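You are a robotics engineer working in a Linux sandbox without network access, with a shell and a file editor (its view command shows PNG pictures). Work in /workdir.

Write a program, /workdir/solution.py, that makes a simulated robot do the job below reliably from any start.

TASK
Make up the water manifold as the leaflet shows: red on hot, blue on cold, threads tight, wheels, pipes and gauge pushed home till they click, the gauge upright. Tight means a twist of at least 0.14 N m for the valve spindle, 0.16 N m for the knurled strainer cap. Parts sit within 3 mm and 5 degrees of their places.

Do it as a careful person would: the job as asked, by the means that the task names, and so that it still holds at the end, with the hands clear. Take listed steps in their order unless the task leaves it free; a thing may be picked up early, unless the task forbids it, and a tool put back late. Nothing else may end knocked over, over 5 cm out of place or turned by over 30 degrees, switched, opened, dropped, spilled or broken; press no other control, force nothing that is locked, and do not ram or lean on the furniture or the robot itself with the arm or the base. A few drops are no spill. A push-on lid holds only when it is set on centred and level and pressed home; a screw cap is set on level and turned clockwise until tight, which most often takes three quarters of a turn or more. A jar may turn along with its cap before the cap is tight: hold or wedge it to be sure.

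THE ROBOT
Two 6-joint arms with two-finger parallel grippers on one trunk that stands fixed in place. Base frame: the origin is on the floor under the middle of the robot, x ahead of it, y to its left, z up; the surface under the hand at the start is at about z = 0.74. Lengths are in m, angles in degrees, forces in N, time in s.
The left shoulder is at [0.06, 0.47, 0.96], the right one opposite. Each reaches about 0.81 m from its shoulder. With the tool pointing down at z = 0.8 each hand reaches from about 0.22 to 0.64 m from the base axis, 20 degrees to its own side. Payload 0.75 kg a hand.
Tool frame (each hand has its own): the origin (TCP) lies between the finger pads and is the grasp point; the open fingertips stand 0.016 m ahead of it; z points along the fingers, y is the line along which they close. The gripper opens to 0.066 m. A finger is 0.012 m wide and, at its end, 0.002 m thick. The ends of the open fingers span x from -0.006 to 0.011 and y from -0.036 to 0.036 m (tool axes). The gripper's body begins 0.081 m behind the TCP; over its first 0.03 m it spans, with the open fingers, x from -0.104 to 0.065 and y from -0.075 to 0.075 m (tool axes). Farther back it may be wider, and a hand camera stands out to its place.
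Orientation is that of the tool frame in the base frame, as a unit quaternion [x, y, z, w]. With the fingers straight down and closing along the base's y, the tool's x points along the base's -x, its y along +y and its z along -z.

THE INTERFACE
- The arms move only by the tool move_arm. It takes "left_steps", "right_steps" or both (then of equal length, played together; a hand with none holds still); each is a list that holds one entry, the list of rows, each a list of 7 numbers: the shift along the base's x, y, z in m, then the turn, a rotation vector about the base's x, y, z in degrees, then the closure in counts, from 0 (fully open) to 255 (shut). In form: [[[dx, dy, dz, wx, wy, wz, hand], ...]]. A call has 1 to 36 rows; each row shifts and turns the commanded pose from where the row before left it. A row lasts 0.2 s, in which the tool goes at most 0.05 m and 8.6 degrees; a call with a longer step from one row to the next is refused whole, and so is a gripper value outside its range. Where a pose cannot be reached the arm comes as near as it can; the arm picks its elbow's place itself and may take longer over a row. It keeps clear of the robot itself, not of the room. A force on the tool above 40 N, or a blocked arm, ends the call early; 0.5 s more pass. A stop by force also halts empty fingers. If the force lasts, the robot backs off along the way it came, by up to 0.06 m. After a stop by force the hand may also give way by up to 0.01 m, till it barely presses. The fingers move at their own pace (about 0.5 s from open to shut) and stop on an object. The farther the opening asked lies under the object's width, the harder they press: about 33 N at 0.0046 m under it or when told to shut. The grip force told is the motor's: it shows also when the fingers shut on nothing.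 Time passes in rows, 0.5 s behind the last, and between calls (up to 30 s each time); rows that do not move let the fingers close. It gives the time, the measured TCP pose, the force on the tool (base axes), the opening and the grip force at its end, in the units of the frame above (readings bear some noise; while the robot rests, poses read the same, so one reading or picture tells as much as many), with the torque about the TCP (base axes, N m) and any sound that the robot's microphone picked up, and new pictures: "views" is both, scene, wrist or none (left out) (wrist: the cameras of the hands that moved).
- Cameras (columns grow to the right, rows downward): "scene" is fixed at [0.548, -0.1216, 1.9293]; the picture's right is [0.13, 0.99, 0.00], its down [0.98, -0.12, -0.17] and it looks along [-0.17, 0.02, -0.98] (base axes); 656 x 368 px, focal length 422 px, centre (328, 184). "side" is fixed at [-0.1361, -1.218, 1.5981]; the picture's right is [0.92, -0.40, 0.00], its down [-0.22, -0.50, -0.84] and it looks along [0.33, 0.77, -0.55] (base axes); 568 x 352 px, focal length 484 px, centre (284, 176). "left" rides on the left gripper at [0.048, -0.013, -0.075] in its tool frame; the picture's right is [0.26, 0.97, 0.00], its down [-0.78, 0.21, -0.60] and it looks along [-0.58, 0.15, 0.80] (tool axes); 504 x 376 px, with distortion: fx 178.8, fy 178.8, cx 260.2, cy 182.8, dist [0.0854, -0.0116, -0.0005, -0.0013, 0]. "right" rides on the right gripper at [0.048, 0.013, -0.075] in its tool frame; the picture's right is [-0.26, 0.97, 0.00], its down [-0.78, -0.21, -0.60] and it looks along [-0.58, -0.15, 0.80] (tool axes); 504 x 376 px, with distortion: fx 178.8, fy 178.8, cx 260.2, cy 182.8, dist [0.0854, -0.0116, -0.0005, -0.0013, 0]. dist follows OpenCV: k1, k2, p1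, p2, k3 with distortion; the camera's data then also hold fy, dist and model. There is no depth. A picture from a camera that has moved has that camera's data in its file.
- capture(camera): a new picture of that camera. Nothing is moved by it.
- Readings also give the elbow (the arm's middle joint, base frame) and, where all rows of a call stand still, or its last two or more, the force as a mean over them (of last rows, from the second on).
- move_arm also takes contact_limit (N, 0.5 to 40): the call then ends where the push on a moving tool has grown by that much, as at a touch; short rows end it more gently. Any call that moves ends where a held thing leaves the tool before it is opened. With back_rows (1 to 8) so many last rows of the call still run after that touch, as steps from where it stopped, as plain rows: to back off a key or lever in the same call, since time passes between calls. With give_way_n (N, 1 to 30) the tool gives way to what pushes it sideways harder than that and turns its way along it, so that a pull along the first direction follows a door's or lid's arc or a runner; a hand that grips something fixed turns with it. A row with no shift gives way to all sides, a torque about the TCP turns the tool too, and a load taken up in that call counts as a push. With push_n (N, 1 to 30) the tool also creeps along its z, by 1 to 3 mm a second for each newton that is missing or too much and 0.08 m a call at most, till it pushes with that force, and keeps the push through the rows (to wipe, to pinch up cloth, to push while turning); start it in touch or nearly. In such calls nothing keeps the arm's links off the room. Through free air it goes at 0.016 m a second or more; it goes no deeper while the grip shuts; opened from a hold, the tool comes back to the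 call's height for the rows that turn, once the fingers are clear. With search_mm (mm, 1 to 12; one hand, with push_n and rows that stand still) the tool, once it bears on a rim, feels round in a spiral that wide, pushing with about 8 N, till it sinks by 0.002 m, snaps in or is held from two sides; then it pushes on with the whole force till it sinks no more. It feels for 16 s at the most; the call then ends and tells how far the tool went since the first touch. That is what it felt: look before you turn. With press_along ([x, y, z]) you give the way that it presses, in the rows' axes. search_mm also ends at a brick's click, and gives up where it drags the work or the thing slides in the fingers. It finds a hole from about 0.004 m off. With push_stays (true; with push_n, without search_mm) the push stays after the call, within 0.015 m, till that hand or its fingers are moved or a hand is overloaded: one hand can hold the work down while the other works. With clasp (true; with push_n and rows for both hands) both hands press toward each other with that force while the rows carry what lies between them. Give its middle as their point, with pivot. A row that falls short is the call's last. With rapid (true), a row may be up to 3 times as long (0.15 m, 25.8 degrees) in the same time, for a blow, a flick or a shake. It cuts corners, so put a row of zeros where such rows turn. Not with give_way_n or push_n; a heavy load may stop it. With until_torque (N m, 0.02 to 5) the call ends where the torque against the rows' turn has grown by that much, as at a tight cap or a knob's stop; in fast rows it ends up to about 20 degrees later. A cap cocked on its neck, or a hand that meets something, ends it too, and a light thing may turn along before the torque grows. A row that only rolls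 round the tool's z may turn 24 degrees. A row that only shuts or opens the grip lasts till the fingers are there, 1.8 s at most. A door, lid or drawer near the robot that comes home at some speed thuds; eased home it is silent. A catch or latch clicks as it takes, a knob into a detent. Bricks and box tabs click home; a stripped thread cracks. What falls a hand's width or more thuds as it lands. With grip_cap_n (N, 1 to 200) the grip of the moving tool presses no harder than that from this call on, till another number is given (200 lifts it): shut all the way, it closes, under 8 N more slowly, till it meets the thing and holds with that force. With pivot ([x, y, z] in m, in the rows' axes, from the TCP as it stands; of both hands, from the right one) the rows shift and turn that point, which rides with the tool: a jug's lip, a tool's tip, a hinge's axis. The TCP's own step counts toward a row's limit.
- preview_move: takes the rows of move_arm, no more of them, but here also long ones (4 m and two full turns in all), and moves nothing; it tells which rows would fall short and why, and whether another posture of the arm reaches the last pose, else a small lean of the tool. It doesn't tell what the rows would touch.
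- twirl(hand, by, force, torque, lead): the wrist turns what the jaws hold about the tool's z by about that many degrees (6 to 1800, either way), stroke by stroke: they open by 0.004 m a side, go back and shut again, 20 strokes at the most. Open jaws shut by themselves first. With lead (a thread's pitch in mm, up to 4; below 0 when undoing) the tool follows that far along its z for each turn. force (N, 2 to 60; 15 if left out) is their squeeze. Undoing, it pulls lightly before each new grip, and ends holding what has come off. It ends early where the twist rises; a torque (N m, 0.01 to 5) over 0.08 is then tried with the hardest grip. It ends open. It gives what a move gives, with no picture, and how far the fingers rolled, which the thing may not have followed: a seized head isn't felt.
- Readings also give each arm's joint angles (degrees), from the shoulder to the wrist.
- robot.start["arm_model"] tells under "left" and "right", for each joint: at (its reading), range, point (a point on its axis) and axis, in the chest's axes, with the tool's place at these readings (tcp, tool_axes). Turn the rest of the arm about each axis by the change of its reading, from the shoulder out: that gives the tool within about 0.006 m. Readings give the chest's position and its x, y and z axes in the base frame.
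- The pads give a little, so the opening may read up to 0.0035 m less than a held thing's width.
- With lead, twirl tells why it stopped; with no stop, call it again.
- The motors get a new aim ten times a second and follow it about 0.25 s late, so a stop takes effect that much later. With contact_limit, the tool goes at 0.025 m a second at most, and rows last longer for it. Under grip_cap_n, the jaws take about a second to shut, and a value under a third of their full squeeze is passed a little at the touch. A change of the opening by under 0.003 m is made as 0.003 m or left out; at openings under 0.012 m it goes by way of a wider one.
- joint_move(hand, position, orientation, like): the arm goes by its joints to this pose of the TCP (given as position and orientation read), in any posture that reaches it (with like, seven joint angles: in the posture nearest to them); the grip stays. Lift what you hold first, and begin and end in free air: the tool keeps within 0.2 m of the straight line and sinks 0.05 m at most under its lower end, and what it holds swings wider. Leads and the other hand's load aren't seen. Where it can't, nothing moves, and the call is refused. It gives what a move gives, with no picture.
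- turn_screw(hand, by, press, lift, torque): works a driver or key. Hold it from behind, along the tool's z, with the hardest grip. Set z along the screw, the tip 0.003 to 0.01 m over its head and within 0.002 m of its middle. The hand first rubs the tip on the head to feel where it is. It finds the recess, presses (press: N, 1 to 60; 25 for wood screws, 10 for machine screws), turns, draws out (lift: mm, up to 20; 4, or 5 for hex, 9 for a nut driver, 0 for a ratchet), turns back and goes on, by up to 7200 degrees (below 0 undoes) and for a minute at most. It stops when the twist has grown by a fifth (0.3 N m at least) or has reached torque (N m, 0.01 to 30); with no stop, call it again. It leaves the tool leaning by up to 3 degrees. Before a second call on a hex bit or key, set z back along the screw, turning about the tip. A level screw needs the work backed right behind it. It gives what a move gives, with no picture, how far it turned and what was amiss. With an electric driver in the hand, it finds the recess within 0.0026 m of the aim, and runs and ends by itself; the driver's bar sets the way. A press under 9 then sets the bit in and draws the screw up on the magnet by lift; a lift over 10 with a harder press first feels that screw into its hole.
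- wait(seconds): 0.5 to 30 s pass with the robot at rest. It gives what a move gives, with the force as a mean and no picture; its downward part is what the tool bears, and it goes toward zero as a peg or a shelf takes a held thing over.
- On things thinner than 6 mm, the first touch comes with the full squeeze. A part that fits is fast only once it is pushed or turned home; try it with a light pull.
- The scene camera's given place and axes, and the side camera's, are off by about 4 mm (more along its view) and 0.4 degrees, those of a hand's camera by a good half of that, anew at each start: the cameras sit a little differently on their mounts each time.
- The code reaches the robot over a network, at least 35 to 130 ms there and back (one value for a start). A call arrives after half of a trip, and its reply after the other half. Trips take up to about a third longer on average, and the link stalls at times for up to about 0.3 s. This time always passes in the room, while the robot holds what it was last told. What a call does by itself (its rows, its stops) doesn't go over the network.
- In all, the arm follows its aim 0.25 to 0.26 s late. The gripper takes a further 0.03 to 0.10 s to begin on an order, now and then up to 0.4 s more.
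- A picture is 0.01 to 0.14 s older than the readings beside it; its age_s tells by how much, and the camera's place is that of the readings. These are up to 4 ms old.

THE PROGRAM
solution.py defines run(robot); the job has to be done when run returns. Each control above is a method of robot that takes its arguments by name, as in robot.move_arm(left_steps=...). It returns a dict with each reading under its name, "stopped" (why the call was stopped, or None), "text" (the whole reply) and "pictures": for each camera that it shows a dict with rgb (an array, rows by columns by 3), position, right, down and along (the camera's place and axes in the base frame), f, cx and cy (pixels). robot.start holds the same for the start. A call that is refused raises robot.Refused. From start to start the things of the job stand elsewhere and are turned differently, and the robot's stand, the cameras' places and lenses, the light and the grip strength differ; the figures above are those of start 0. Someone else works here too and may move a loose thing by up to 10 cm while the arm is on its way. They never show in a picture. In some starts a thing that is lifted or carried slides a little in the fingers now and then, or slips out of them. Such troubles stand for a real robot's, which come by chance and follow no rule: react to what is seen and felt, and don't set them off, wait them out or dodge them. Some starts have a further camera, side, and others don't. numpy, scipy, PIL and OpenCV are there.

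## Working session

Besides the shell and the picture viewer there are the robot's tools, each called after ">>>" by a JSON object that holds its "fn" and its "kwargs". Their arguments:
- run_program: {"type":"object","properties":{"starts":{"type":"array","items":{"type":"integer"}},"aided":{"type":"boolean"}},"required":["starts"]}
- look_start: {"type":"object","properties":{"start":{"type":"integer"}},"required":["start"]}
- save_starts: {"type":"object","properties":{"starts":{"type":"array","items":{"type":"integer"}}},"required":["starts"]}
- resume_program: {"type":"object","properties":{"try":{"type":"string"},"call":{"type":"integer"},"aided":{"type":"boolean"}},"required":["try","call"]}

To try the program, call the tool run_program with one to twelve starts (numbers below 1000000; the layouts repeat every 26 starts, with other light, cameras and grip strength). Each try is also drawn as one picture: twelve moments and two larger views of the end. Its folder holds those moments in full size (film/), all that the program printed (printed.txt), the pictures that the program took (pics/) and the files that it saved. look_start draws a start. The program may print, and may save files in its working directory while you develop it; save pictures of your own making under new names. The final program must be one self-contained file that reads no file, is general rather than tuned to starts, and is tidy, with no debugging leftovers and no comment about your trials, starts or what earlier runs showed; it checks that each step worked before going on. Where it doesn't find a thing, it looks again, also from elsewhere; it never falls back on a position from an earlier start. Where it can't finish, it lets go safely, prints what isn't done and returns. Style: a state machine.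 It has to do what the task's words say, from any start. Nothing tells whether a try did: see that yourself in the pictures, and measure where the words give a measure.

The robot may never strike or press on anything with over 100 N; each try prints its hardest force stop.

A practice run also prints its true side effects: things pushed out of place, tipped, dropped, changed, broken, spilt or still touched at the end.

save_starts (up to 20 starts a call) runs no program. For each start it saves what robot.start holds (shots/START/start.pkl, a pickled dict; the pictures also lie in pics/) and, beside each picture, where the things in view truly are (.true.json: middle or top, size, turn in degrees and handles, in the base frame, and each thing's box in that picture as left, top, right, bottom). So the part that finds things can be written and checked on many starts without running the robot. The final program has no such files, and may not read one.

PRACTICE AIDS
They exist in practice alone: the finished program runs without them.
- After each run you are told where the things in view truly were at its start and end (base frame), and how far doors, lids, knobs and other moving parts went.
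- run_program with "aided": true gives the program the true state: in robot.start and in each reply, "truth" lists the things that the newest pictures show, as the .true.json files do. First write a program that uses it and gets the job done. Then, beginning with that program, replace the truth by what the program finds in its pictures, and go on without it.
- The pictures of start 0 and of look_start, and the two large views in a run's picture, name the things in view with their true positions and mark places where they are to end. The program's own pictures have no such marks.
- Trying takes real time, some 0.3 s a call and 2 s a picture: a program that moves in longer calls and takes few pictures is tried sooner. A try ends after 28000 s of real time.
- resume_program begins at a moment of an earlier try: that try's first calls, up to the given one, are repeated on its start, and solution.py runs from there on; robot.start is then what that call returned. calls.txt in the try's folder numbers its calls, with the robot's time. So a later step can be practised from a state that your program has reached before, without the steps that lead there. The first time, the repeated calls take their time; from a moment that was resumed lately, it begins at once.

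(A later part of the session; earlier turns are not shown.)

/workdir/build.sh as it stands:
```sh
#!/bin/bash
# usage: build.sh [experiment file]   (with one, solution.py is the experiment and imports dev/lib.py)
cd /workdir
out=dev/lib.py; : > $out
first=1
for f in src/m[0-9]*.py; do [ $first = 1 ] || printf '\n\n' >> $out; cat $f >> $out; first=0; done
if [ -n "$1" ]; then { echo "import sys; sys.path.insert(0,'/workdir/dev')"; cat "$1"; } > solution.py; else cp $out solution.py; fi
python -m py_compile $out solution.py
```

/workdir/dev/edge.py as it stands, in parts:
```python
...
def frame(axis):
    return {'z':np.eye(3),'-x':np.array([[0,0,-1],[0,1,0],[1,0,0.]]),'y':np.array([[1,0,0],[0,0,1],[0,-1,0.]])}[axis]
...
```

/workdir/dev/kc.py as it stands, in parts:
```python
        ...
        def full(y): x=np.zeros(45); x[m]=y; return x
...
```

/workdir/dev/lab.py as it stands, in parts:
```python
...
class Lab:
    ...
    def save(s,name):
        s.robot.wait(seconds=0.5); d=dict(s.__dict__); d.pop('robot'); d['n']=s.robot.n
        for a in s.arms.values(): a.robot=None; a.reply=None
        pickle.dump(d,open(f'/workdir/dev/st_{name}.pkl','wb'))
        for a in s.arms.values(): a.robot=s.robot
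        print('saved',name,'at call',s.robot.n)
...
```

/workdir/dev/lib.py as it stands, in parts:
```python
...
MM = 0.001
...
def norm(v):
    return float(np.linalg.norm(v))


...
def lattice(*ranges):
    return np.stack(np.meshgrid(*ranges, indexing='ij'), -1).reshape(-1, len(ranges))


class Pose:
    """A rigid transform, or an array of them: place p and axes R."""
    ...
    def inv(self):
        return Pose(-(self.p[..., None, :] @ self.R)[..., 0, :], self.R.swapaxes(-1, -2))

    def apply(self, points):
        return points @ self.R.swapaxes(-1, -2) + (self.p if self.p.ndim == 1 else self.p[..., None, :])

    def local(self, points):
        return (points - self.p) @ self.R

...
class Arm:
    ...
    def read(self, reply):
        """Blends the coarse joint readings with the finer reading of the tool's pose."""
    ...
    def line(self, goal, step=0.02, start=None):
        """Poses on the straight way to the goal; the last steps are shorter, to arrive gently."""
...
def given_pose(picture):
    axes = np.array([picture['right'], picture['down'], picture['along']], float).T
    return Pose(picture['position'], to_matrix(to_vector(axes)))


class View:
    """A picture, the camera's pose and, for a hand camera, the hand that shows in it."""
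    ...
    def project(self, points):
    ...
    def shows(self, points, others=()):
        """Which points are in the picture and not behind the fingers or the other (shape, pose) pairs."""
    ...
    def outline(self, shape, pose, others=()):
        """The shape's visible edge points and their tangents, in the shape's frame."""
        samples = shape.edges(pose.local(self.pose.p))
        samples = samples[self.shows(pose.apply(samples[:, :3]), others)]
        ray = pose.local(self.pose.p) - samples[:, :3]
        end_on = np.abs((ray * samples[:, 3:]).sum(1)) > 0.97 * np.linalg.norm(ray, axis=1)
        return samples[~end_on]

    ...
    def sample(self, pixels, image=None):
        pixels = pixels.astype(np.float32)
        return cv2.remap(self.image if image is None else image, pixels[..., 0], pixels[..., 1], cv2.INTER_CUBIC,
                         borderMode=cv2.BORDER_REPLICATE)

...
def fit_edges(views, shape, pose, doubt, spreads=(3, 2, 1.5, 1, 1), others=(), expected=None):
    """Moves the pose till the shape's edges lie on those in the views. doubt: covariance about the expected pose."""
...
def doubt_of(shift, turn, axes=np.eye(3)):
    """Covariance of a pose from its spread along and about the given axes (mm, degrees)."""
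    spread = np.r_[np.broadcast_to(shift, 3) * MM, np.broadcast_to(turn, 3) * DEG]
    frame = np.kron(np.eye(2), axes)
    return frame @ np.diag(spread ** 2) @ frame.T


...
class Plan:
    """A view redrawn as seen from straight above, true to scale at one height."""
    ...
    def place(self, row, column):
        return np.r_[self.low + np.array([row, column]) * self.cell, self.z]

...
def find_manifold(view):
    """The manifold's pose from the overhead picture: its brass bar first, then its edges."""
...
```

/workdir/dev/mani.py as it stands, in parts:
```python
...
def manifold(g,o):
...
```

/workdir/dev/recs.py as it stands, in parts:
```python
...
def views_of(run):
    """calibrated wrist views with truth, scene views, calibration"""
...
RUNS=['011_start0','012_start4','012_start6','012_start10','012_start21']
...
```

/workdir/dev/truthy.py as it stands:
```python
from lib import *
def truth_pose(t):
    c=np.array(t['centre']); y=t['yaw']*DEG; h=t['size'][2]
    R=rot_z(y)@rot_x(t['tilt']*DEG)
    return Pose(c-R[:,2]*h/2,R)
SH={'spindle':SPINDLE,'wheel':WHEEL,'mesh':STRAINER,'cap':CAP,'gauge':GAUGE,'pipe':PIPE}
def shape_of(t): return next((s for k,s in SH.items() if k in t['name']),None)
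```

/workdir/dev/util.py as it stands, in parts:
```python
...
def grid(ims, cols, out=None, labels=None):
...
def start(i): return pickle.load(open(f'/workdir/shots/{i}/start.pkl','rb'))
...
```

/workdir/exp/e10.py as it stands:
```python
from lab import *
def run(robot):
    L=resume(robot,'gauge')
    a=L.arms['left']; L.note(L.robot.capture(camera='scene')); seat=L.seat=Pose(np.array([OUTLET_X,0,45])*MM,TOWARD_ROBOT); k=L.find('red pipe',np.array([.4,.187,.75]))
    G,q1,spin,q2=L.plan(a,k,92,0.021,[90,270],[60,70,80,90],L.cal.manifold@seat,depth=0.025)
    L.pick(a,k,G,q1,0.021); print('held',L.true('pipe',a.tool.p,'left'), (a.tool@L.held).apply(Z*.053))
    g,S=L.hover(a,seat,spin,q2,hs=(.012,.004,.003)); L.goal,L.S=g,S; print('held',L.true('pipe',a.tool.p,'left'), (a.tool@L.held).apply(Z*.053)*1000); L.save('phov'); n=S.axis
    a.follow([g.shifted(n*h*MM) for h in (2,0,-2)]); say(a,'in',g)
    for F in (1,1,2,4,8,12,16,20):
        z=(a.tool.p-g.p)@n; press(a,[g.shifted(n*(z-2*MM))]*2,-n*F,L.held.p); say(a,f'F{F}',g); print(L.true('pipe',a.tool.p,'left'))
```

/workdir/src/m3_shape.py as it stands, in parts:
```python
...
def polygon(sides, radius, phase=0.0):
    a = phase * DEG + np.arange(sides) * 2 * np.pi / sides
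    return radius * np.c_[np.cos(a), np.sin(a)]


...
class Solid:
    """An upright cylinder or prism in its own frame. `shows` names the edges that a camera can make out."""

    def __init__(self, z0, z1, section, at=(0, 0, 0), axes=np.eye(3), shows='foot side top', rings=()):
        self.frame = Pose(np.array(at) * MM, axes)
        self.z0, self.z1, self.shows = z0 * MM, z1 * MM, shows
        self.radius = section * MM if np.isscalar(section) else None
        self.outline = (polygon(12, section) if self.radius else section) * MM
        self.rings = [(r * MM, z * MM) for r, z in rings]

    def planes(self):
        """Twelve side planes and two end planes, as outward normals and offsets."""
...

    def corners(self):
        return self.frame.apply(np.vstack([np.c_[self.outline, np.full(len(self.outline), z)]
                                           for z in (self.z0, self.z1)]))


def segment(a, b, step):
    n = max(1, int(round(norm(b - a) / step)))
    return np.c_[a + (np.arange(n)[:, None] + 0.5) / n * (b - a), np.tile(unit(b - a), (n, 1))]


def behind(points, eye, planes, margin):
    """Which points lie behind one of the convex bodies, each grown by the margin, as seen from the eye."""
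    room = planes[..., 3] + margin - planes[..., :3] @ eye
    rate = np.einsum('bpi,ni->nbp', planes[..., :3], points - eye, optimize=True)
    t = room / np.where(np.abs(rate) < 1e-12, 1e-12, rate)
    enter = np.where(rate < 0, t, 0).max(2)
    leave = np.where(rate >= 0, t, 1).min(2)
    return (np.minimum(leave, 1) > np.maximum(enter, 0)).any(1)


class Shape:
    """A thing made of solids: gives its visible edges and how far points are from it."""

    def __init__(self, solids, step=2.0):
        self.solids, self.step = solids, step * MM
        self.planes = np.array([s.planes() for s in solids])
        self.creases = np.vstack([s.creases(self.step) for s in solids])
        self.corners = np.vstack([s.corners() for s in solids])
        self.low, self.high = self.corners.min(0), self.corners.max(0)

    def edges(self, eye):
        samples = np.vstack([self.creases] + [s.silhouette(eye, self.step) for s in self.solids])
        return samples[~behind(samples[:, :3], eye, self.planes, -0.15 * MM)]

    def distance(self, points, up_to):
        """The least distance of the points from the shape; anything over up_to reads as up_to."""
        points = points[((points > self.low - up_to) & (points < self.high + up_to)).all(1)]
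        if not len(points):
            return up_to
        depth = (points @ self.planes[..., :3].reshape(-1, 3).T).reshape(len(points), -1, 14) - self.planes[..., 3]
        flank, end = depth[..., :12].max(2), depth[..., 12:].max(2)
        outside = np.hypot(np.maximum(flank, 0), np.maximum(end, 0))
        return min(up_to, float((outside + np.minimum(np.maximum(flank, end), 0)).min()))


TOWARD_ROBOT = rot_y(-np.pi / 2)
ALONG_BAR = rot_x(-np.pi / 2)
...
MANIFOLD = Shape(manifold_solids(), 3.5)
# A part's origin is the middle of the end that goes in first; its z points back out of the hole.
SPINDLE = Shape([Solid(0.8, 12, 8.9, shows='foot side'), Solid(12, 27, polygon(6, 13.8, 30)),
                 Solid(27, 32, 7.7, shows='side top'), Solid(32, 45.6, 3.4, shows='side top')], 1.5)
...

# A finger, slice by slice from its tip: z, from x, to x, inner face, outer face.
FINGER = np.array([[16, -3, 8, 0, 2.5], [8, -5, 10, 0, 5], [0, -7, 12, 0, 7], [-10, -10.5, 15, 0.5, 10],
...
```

View /workdir/v/a.png

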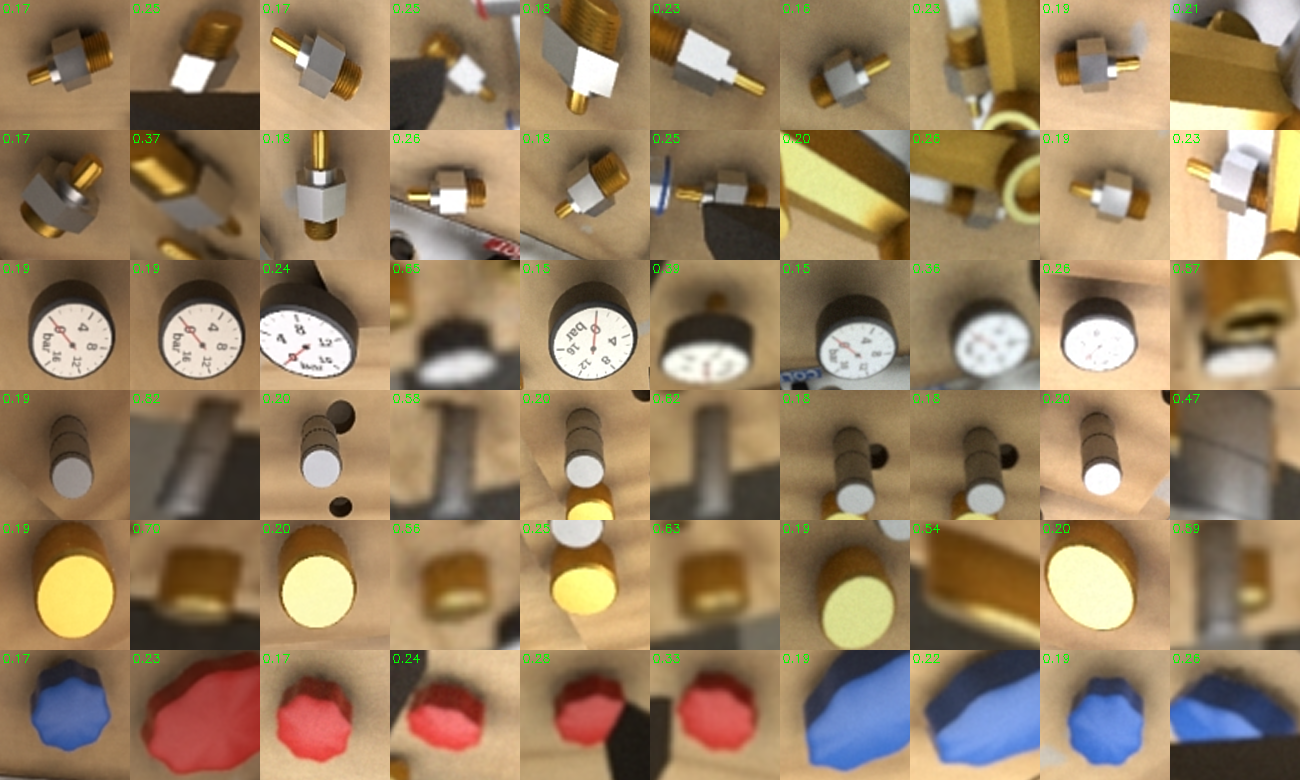

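```bash
cd /workdir; python - <<'E'
import re
s=open('src/m3_shape.py').read()
s=s.replace('''    def __init__(self, z0, z1, section, at=(0, 0, 0), axes=np.eye(3), shows='foot side top', rings=()):
        self.frame = Pose(np.array(at) * MM, axes)
        self.z0, self.z1, self.shows = z0 * MM, z1 * MM, shows''','''    def __init__(self, z0, z1, section, at=(0, 0, 0), axes=np.eye(3), shows='foot side top', rings=(), tint=None):
        self.frame = Pose(np.array(at) * MM, axes)
        self.z0, self.z1, self.shows, self.tint = z0 * MM, z1 * MM, shows, tint''')
s=s.replace('''def behind(points, eye, planes, margin):
    """Which points lie behind one of the convex bodies, each grown by the margin, as seen from the eye."""
    room = planes[..., 3] + margin - planes[..., :3] @ eye
    rate = np.einsum('bpi,ni->nbp', planes[..., :3], points - eye, optimize=True)
    t = room / np.where(np.abs(rate) < 1e-12, 1e-12, rate)
    enter = np.where(rate < 0, t, 0).max(2)
    leave = np.where(rate >= 0, t, 1).min(2)
    return (np.minimum(leave, 1) > np.maximum(enter, 0)).any(1)
''','''def entries(points, eye, planes, margin):
    """The share of the way from the eye to each point at which it enters each convex body; inf where it misses."""
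    room = planes[..., 3] + margin - planes[..., :3] @ eye
    rate = ((points - eye) @ planes[..., :3].reshape(-1, 3).T).reshape((len(points),) + room.shape)
    t = room / np.where(np.abs(rate) < 1e-12, 1e-12, rate)
    enter = np.maximum(np.where(rate < 0, t, 0).max(2), 0)
    return np.where(np.where(rate >= 0, t, np.inf).min(2) > enter, enter, np.inf)


def behind(points, eye, planes, margin):
    return (entries(points, eye, planes, margin) < 1).any(1)
''')
s=s.replace('''    """A thing made of solids: gives its visible edges and how far points are from it."""''','''    """A thing made of solids: gives the edges and the colours that show from a place."""''')
a=s.index('    def distance(self'); b=s.index('TOWARD_ROBOT =')
s=s[:a]+'''    def patches(self, eye):
        """Points spread over the solids' surfaces that face the eye, and the solid that each is on."""
        inner = np.vstack([s.core() for s in self.solids])
        share = entries(inner, eye, self.planes, 0)
        return eye + (inner - eye) * share.min(1)[:, None], share.argmin(1)


'''+s[b:]
s=s.replace('''        self.low, self.high = self.corners.min(0), self.corners.max(0)
''','''        self.middle = (self.corners.min(0) + self.corners.max(0)) / 2
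''')
s=s.replace('''    def corners(self):
''','''    def core(self):
        ring = np.vstack([0.7 * self.outline[::max(1, len(self.outline) // 6)], [0, 0]])
        levels = segment(Z * self.z0, Z * self.z1, 5 * MM)[:, 2]
        return self.frame.apply(np.vstack([np.c_[ring, np.full(len(ring), z)] for z in levels]))

    def corners(self):
''')
a=s.index('SPINDLE = Shape'); b=s.index('# A finger, slice')
s=s[:a]+'''SPINDLE = Shape([Solid(0.8, 12, 8.9, shows='foot side', tint='brass'),
                 Solid(12, 27, polygon(6, 13.8, 30), tint='steel'),
                 Solid(27, 32, 7.7, shows='side top', tint='steel'),
                 Solid(32, 45.6, 3.4, shows='side top', tint='brass')], 1.5)
WHEEL = Shape([Solid(5, 19.3, polygon(8, 18.85, 22.5), shows='foot top', tint='paint'),
               Solid(0, 22, 7, shows='', tint='paint')], 1.5)
STRAINER = Shape([Solid(0, 53.5, 11.5, shows='foot side', rings=[(10.45, 55)], tint='steel'),
                  Solid(53, 55, 9, shows='', tint='steel')], 1.5)
CAP = Shape([Solid(0, 24, 19.7, shows='foot side', rings=[(18.1, 26)], tint='brass'),
             Solid(24, 26, 17, shows='', tint='brass')])
GAUGE = Shape([Solid(26.4, 45, 24.85, rings=[(22.35, 45.1)], tint='steel'),
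               Solid(0, 26.4, 6.8, shows='', tint='brass')])
PIPE = Shape([Solid(0, 82, 7.5, shows='foot side', tint='paint'), Solid(82, 106, 10.5, tint='steel')], 2.5)

'''+s[b:]
open('src/m3_shape.py','w').write(s)
E
./build.sh exp/e10.py; cat > /tmp/chroma.py <<'E'
import sys; sys.path.insert(0,'/workdir/dev')
from recs import *
from truthy import *
from PIL import ImageDraw
def feat(v):
    im=cv2.GaussianBlur(v.image,(0,0),0.6)+8; L=np.log(im); f=np.dstack([L[...,0]-L[...,1],L[...,2]-L[...,1],L[...,1]])
    P=lattice(np.arange(.27,.7,.01),np.arange(-.65,.55,.01),[.74]); P=P[v.shows(P)]
    w=v.sample(v.project(P)[None],f)[0]; w=w[(w[:,0]>0.08)&(w[:,1]<-0.1)]; m=np.median(w,0)
    return f-m,m,P
W=[[],[]]
for r in RUNS:
    V,S,cal=views_of(r)
    for v in V+S[1:]:
        f,m,P=feat(v); k=0 if v.tool else 1
        if v in V[:1]+S[1:2]: print(r,k,m)
        things=[(shape_of(t),truth_pose(t),t['name']) for t in v.truth if shape_of(t)]
        if not k: P=P[np.linalg.norm(P-v.pose.p,axis=1)<0.35]
        P=P[v.shows(P,[(MANIFOLD,cal.manifold)]+[t[:2] for t in things])][::(8 if not k else 3)]
        if k: P=P[(P[:,0]<cal.manifold.p[0]+0.1)]
        if len(P): W[k]+=[('wood',x) for x in v.sample(v.project(P)[None],f)[0]]
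        for sh,po,n in things:
            if not k and norm(po.p-v.pose.p)>0.33: continue
            if k: po=fit_edges([v],sh,po,doubt_of([5,5,.1],.01),(2,1.5,1)).pose
            p,i=sh.patches(po.local(v.pose.p)); p=po.apply(p); ok=v.shows(p,[(MANIFOLD,cal.manifold)])
            if ok.any(): W[k]+=[(sh.solids[j].tint+('C' if sh is CAP else '')+(n[0] if sh.solids[j].tint=='paint' else ''),x) for j,x in zip(i[ok],v.sample(v.project(p[ok])[None],f)[0])][::(3 if not k else 1)]
C={'wood':(160,110,60),'steel':(200,200,200),'brass':(255,200,0),'brassC':(0,255,0),'paintr':(255,0,0),'paintb':(60,60,255)}
ims=[]
for w in W:
    im=Image.new('RGB',(660,660)); d=ImageDraw.Draw(im)
    for g in np.arange(-1,1.6,.2): d.line([(260+g*300,0),(260+g*300,660)],fill=(50,50,50) if abs(g)>.01 else (0,120,120)); d.line([(0,380-g*300),(660,380-g*300)],fill=(50,50,50) if abs(g)>.01 else (0,120,120))
    np.random.shuffle(w)
    for n,x in w: d.point((260+x[0]*300,380-x[1]*300),fill=C[n])
    ims.append(im)
grid(ims,2,'/workdir/v/a.png')
E
python /tmp/chroma.py
```

```text
011_start0 0 [ 0.23 -0.34  4.91]
011_start0 1 [ 0.21 -0.32  5.08]
012_start4 0 [ 0.17 -0.26  5.19]
012_start4 1 [ 0.14 -0.28  5.34]
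012_start6 0 [ 0.17 -0.32  5.06]
012_start6 1 [ 0.18 -0.32  5.05]
012_start10 0 [ 0.15 -0.31  5.06]
012_start10 1 [ 0.17 -0.3   5.21]
012_start21 0 [ 0.18 -0.24  5.3 ]
012_start21 1 [ 0.14 -0.22  5.2 ]
```

View /workdir/v/a.png

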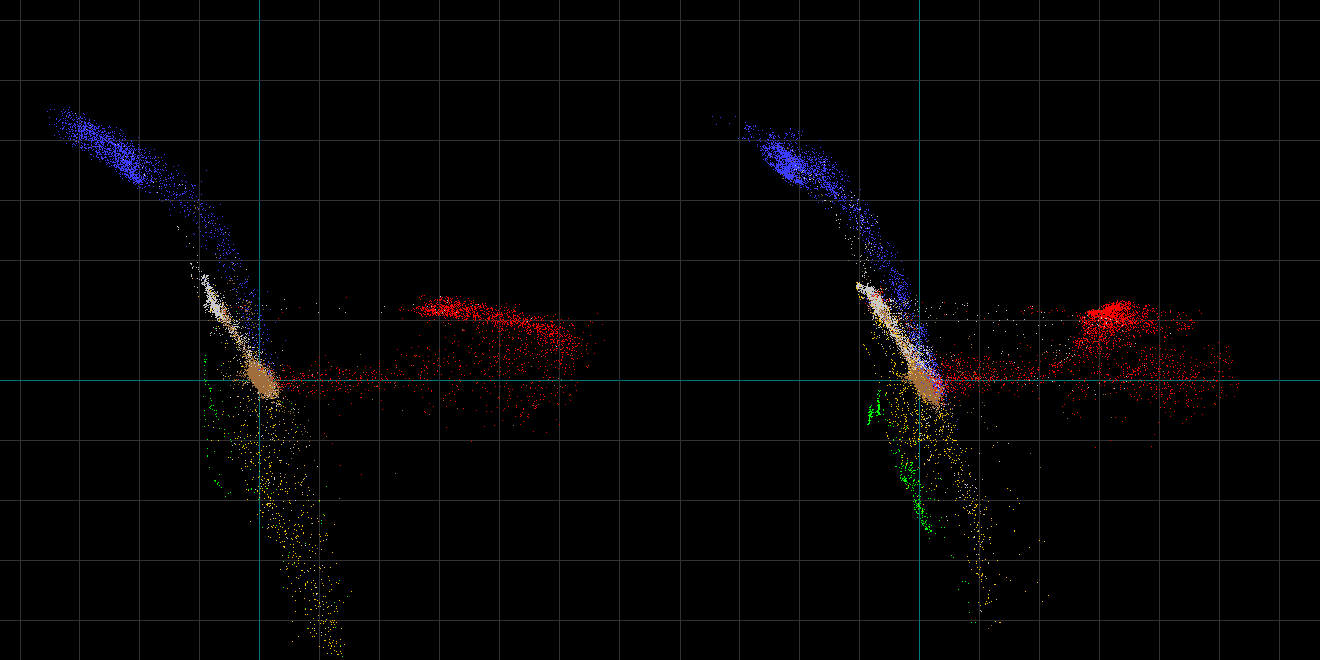

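```bash
cd /workdir; cat > /tmp/avg.py <<'E'
import sys; sys.path.insert(0,'/workdir/dev')
from dv import *
from PIL import ImageDraw
A=[];B=[]
for s in range(26):
    pic=start(s)['pictures']['scene']; v=View(pic,given_pose(pic)); M=find_manifold(v)
    if M is None: print('none',s); continue
    v.pose=M.inv()@v.pose
    A.append(Plan(v,0.02,(-0.28,-0.72),(-0.02,-0.46),0.0004).image); B.append(Plan(v,0.008,(-0.28,0.02),(-0.02,0.28),0.0004).image)
ims=[]
for S,lo in ((A,(-280,-720)),(B,(-280,20))):
    im=Image.fromarray(np.median(S,0).astype(np.uint8)); d=ImageDraw.Draw(im)
    for k in range(0,260,20):
        d.line([(0,k*2.5),(12,k*2.5)],fill=(0,0,255)); d.text((14,k*2.5-5),str(lo[0]+k),fill=(0,0,255)); d.line([(k*2.5,0),(k*2.5,12)],fill=(0,0,255)); d.text((k*2.5-10,14),str(lo[1]+k),fill=(0,0,255))
    ims.append(im)
grid(ims,2,'/workdir/v/a.png')
E
python /tmp/avg.py
```

```text
(no output)
```

View /workdir/v/a.png

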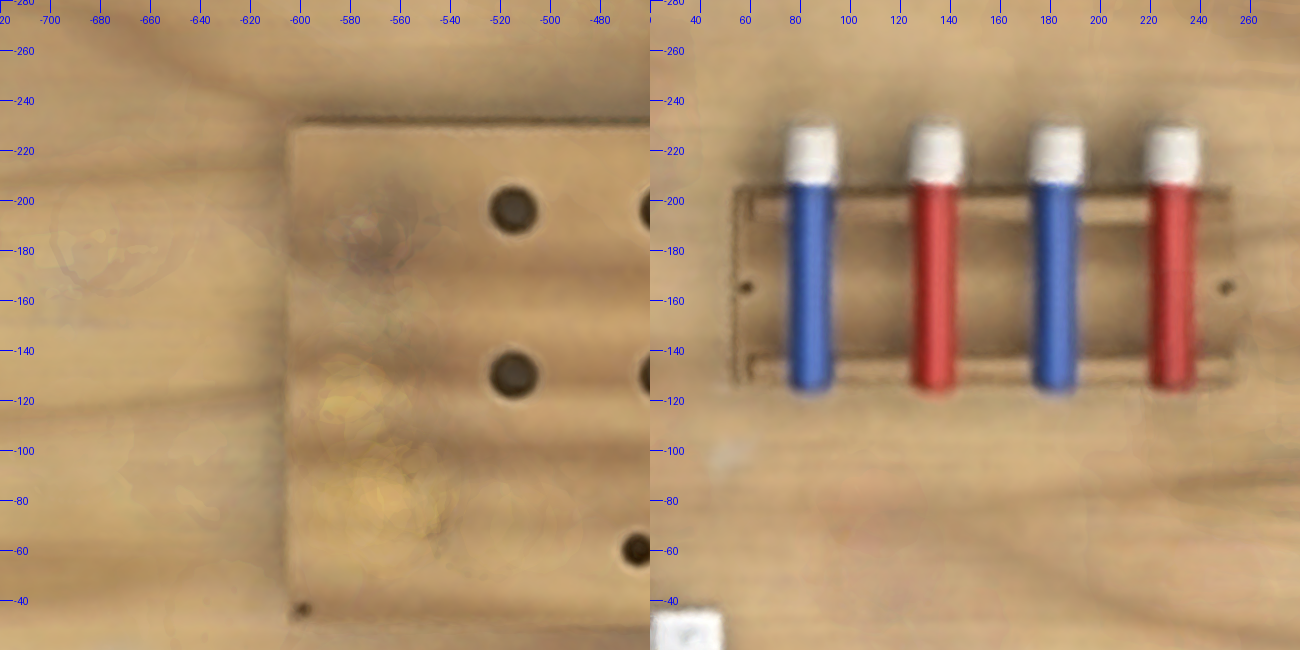

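```bash
cd /workdir; cat > /tmp/dial.py <<'E'
import sys; sys.path.insert(0,'/workdir/dev')
from recs import *
from truthy import *
ims=[]
for r in RUNS:
    V,S,cal=views_of(r)
    for v in V:
        for t in v.truth:
            if 'gauge' in t['name']:
                P=truth_pose(t); top=P.apply(Z*.045); d=norm(top-v.pose.p)
                if d<0.26 and v.shows(P.apply(np.c_[polygon(8,.022),np.full(8,.045)])).all() and (v.pose.p-top)[2]/d>0.6:
                    f=fit_edges([v],GAUGE,P,doubt_of([3,3,.5],[.2,.2,.01]))
                    g=lattice(np.linspace(-25,25,200),np.linspace(-25,25,200),[45.1]).reshape(200,200,3)*MM
                    im=np.clip(v.sample(v.project(f.pose.apply(g))),0,255).astype(np.uint8); ims.append((d,im))
ims.sort(key=lambda x:x[0]); A=np.mean([i for d,i in ims[:8]],0).astype(np.uint8); pickle.dump(ims,open('/tmp/dials.pkl','wb'))
G=grid([i for d,i in ims[:12]],4,labels=['%.2f'%d for d,i in ims[:12]]); W=Image.new('RGB',(1400,600)); W.paste(G,(0,0)); W.paste(Image.fromarray(cv2.resize(A,None,fx=3,fy=3,interpolation=cv2.INTER_CUBIC)),(800,0)); W.save('/workdir/v/a.png')
E
python /tmp/dial.py
```

```text
(no output)
```

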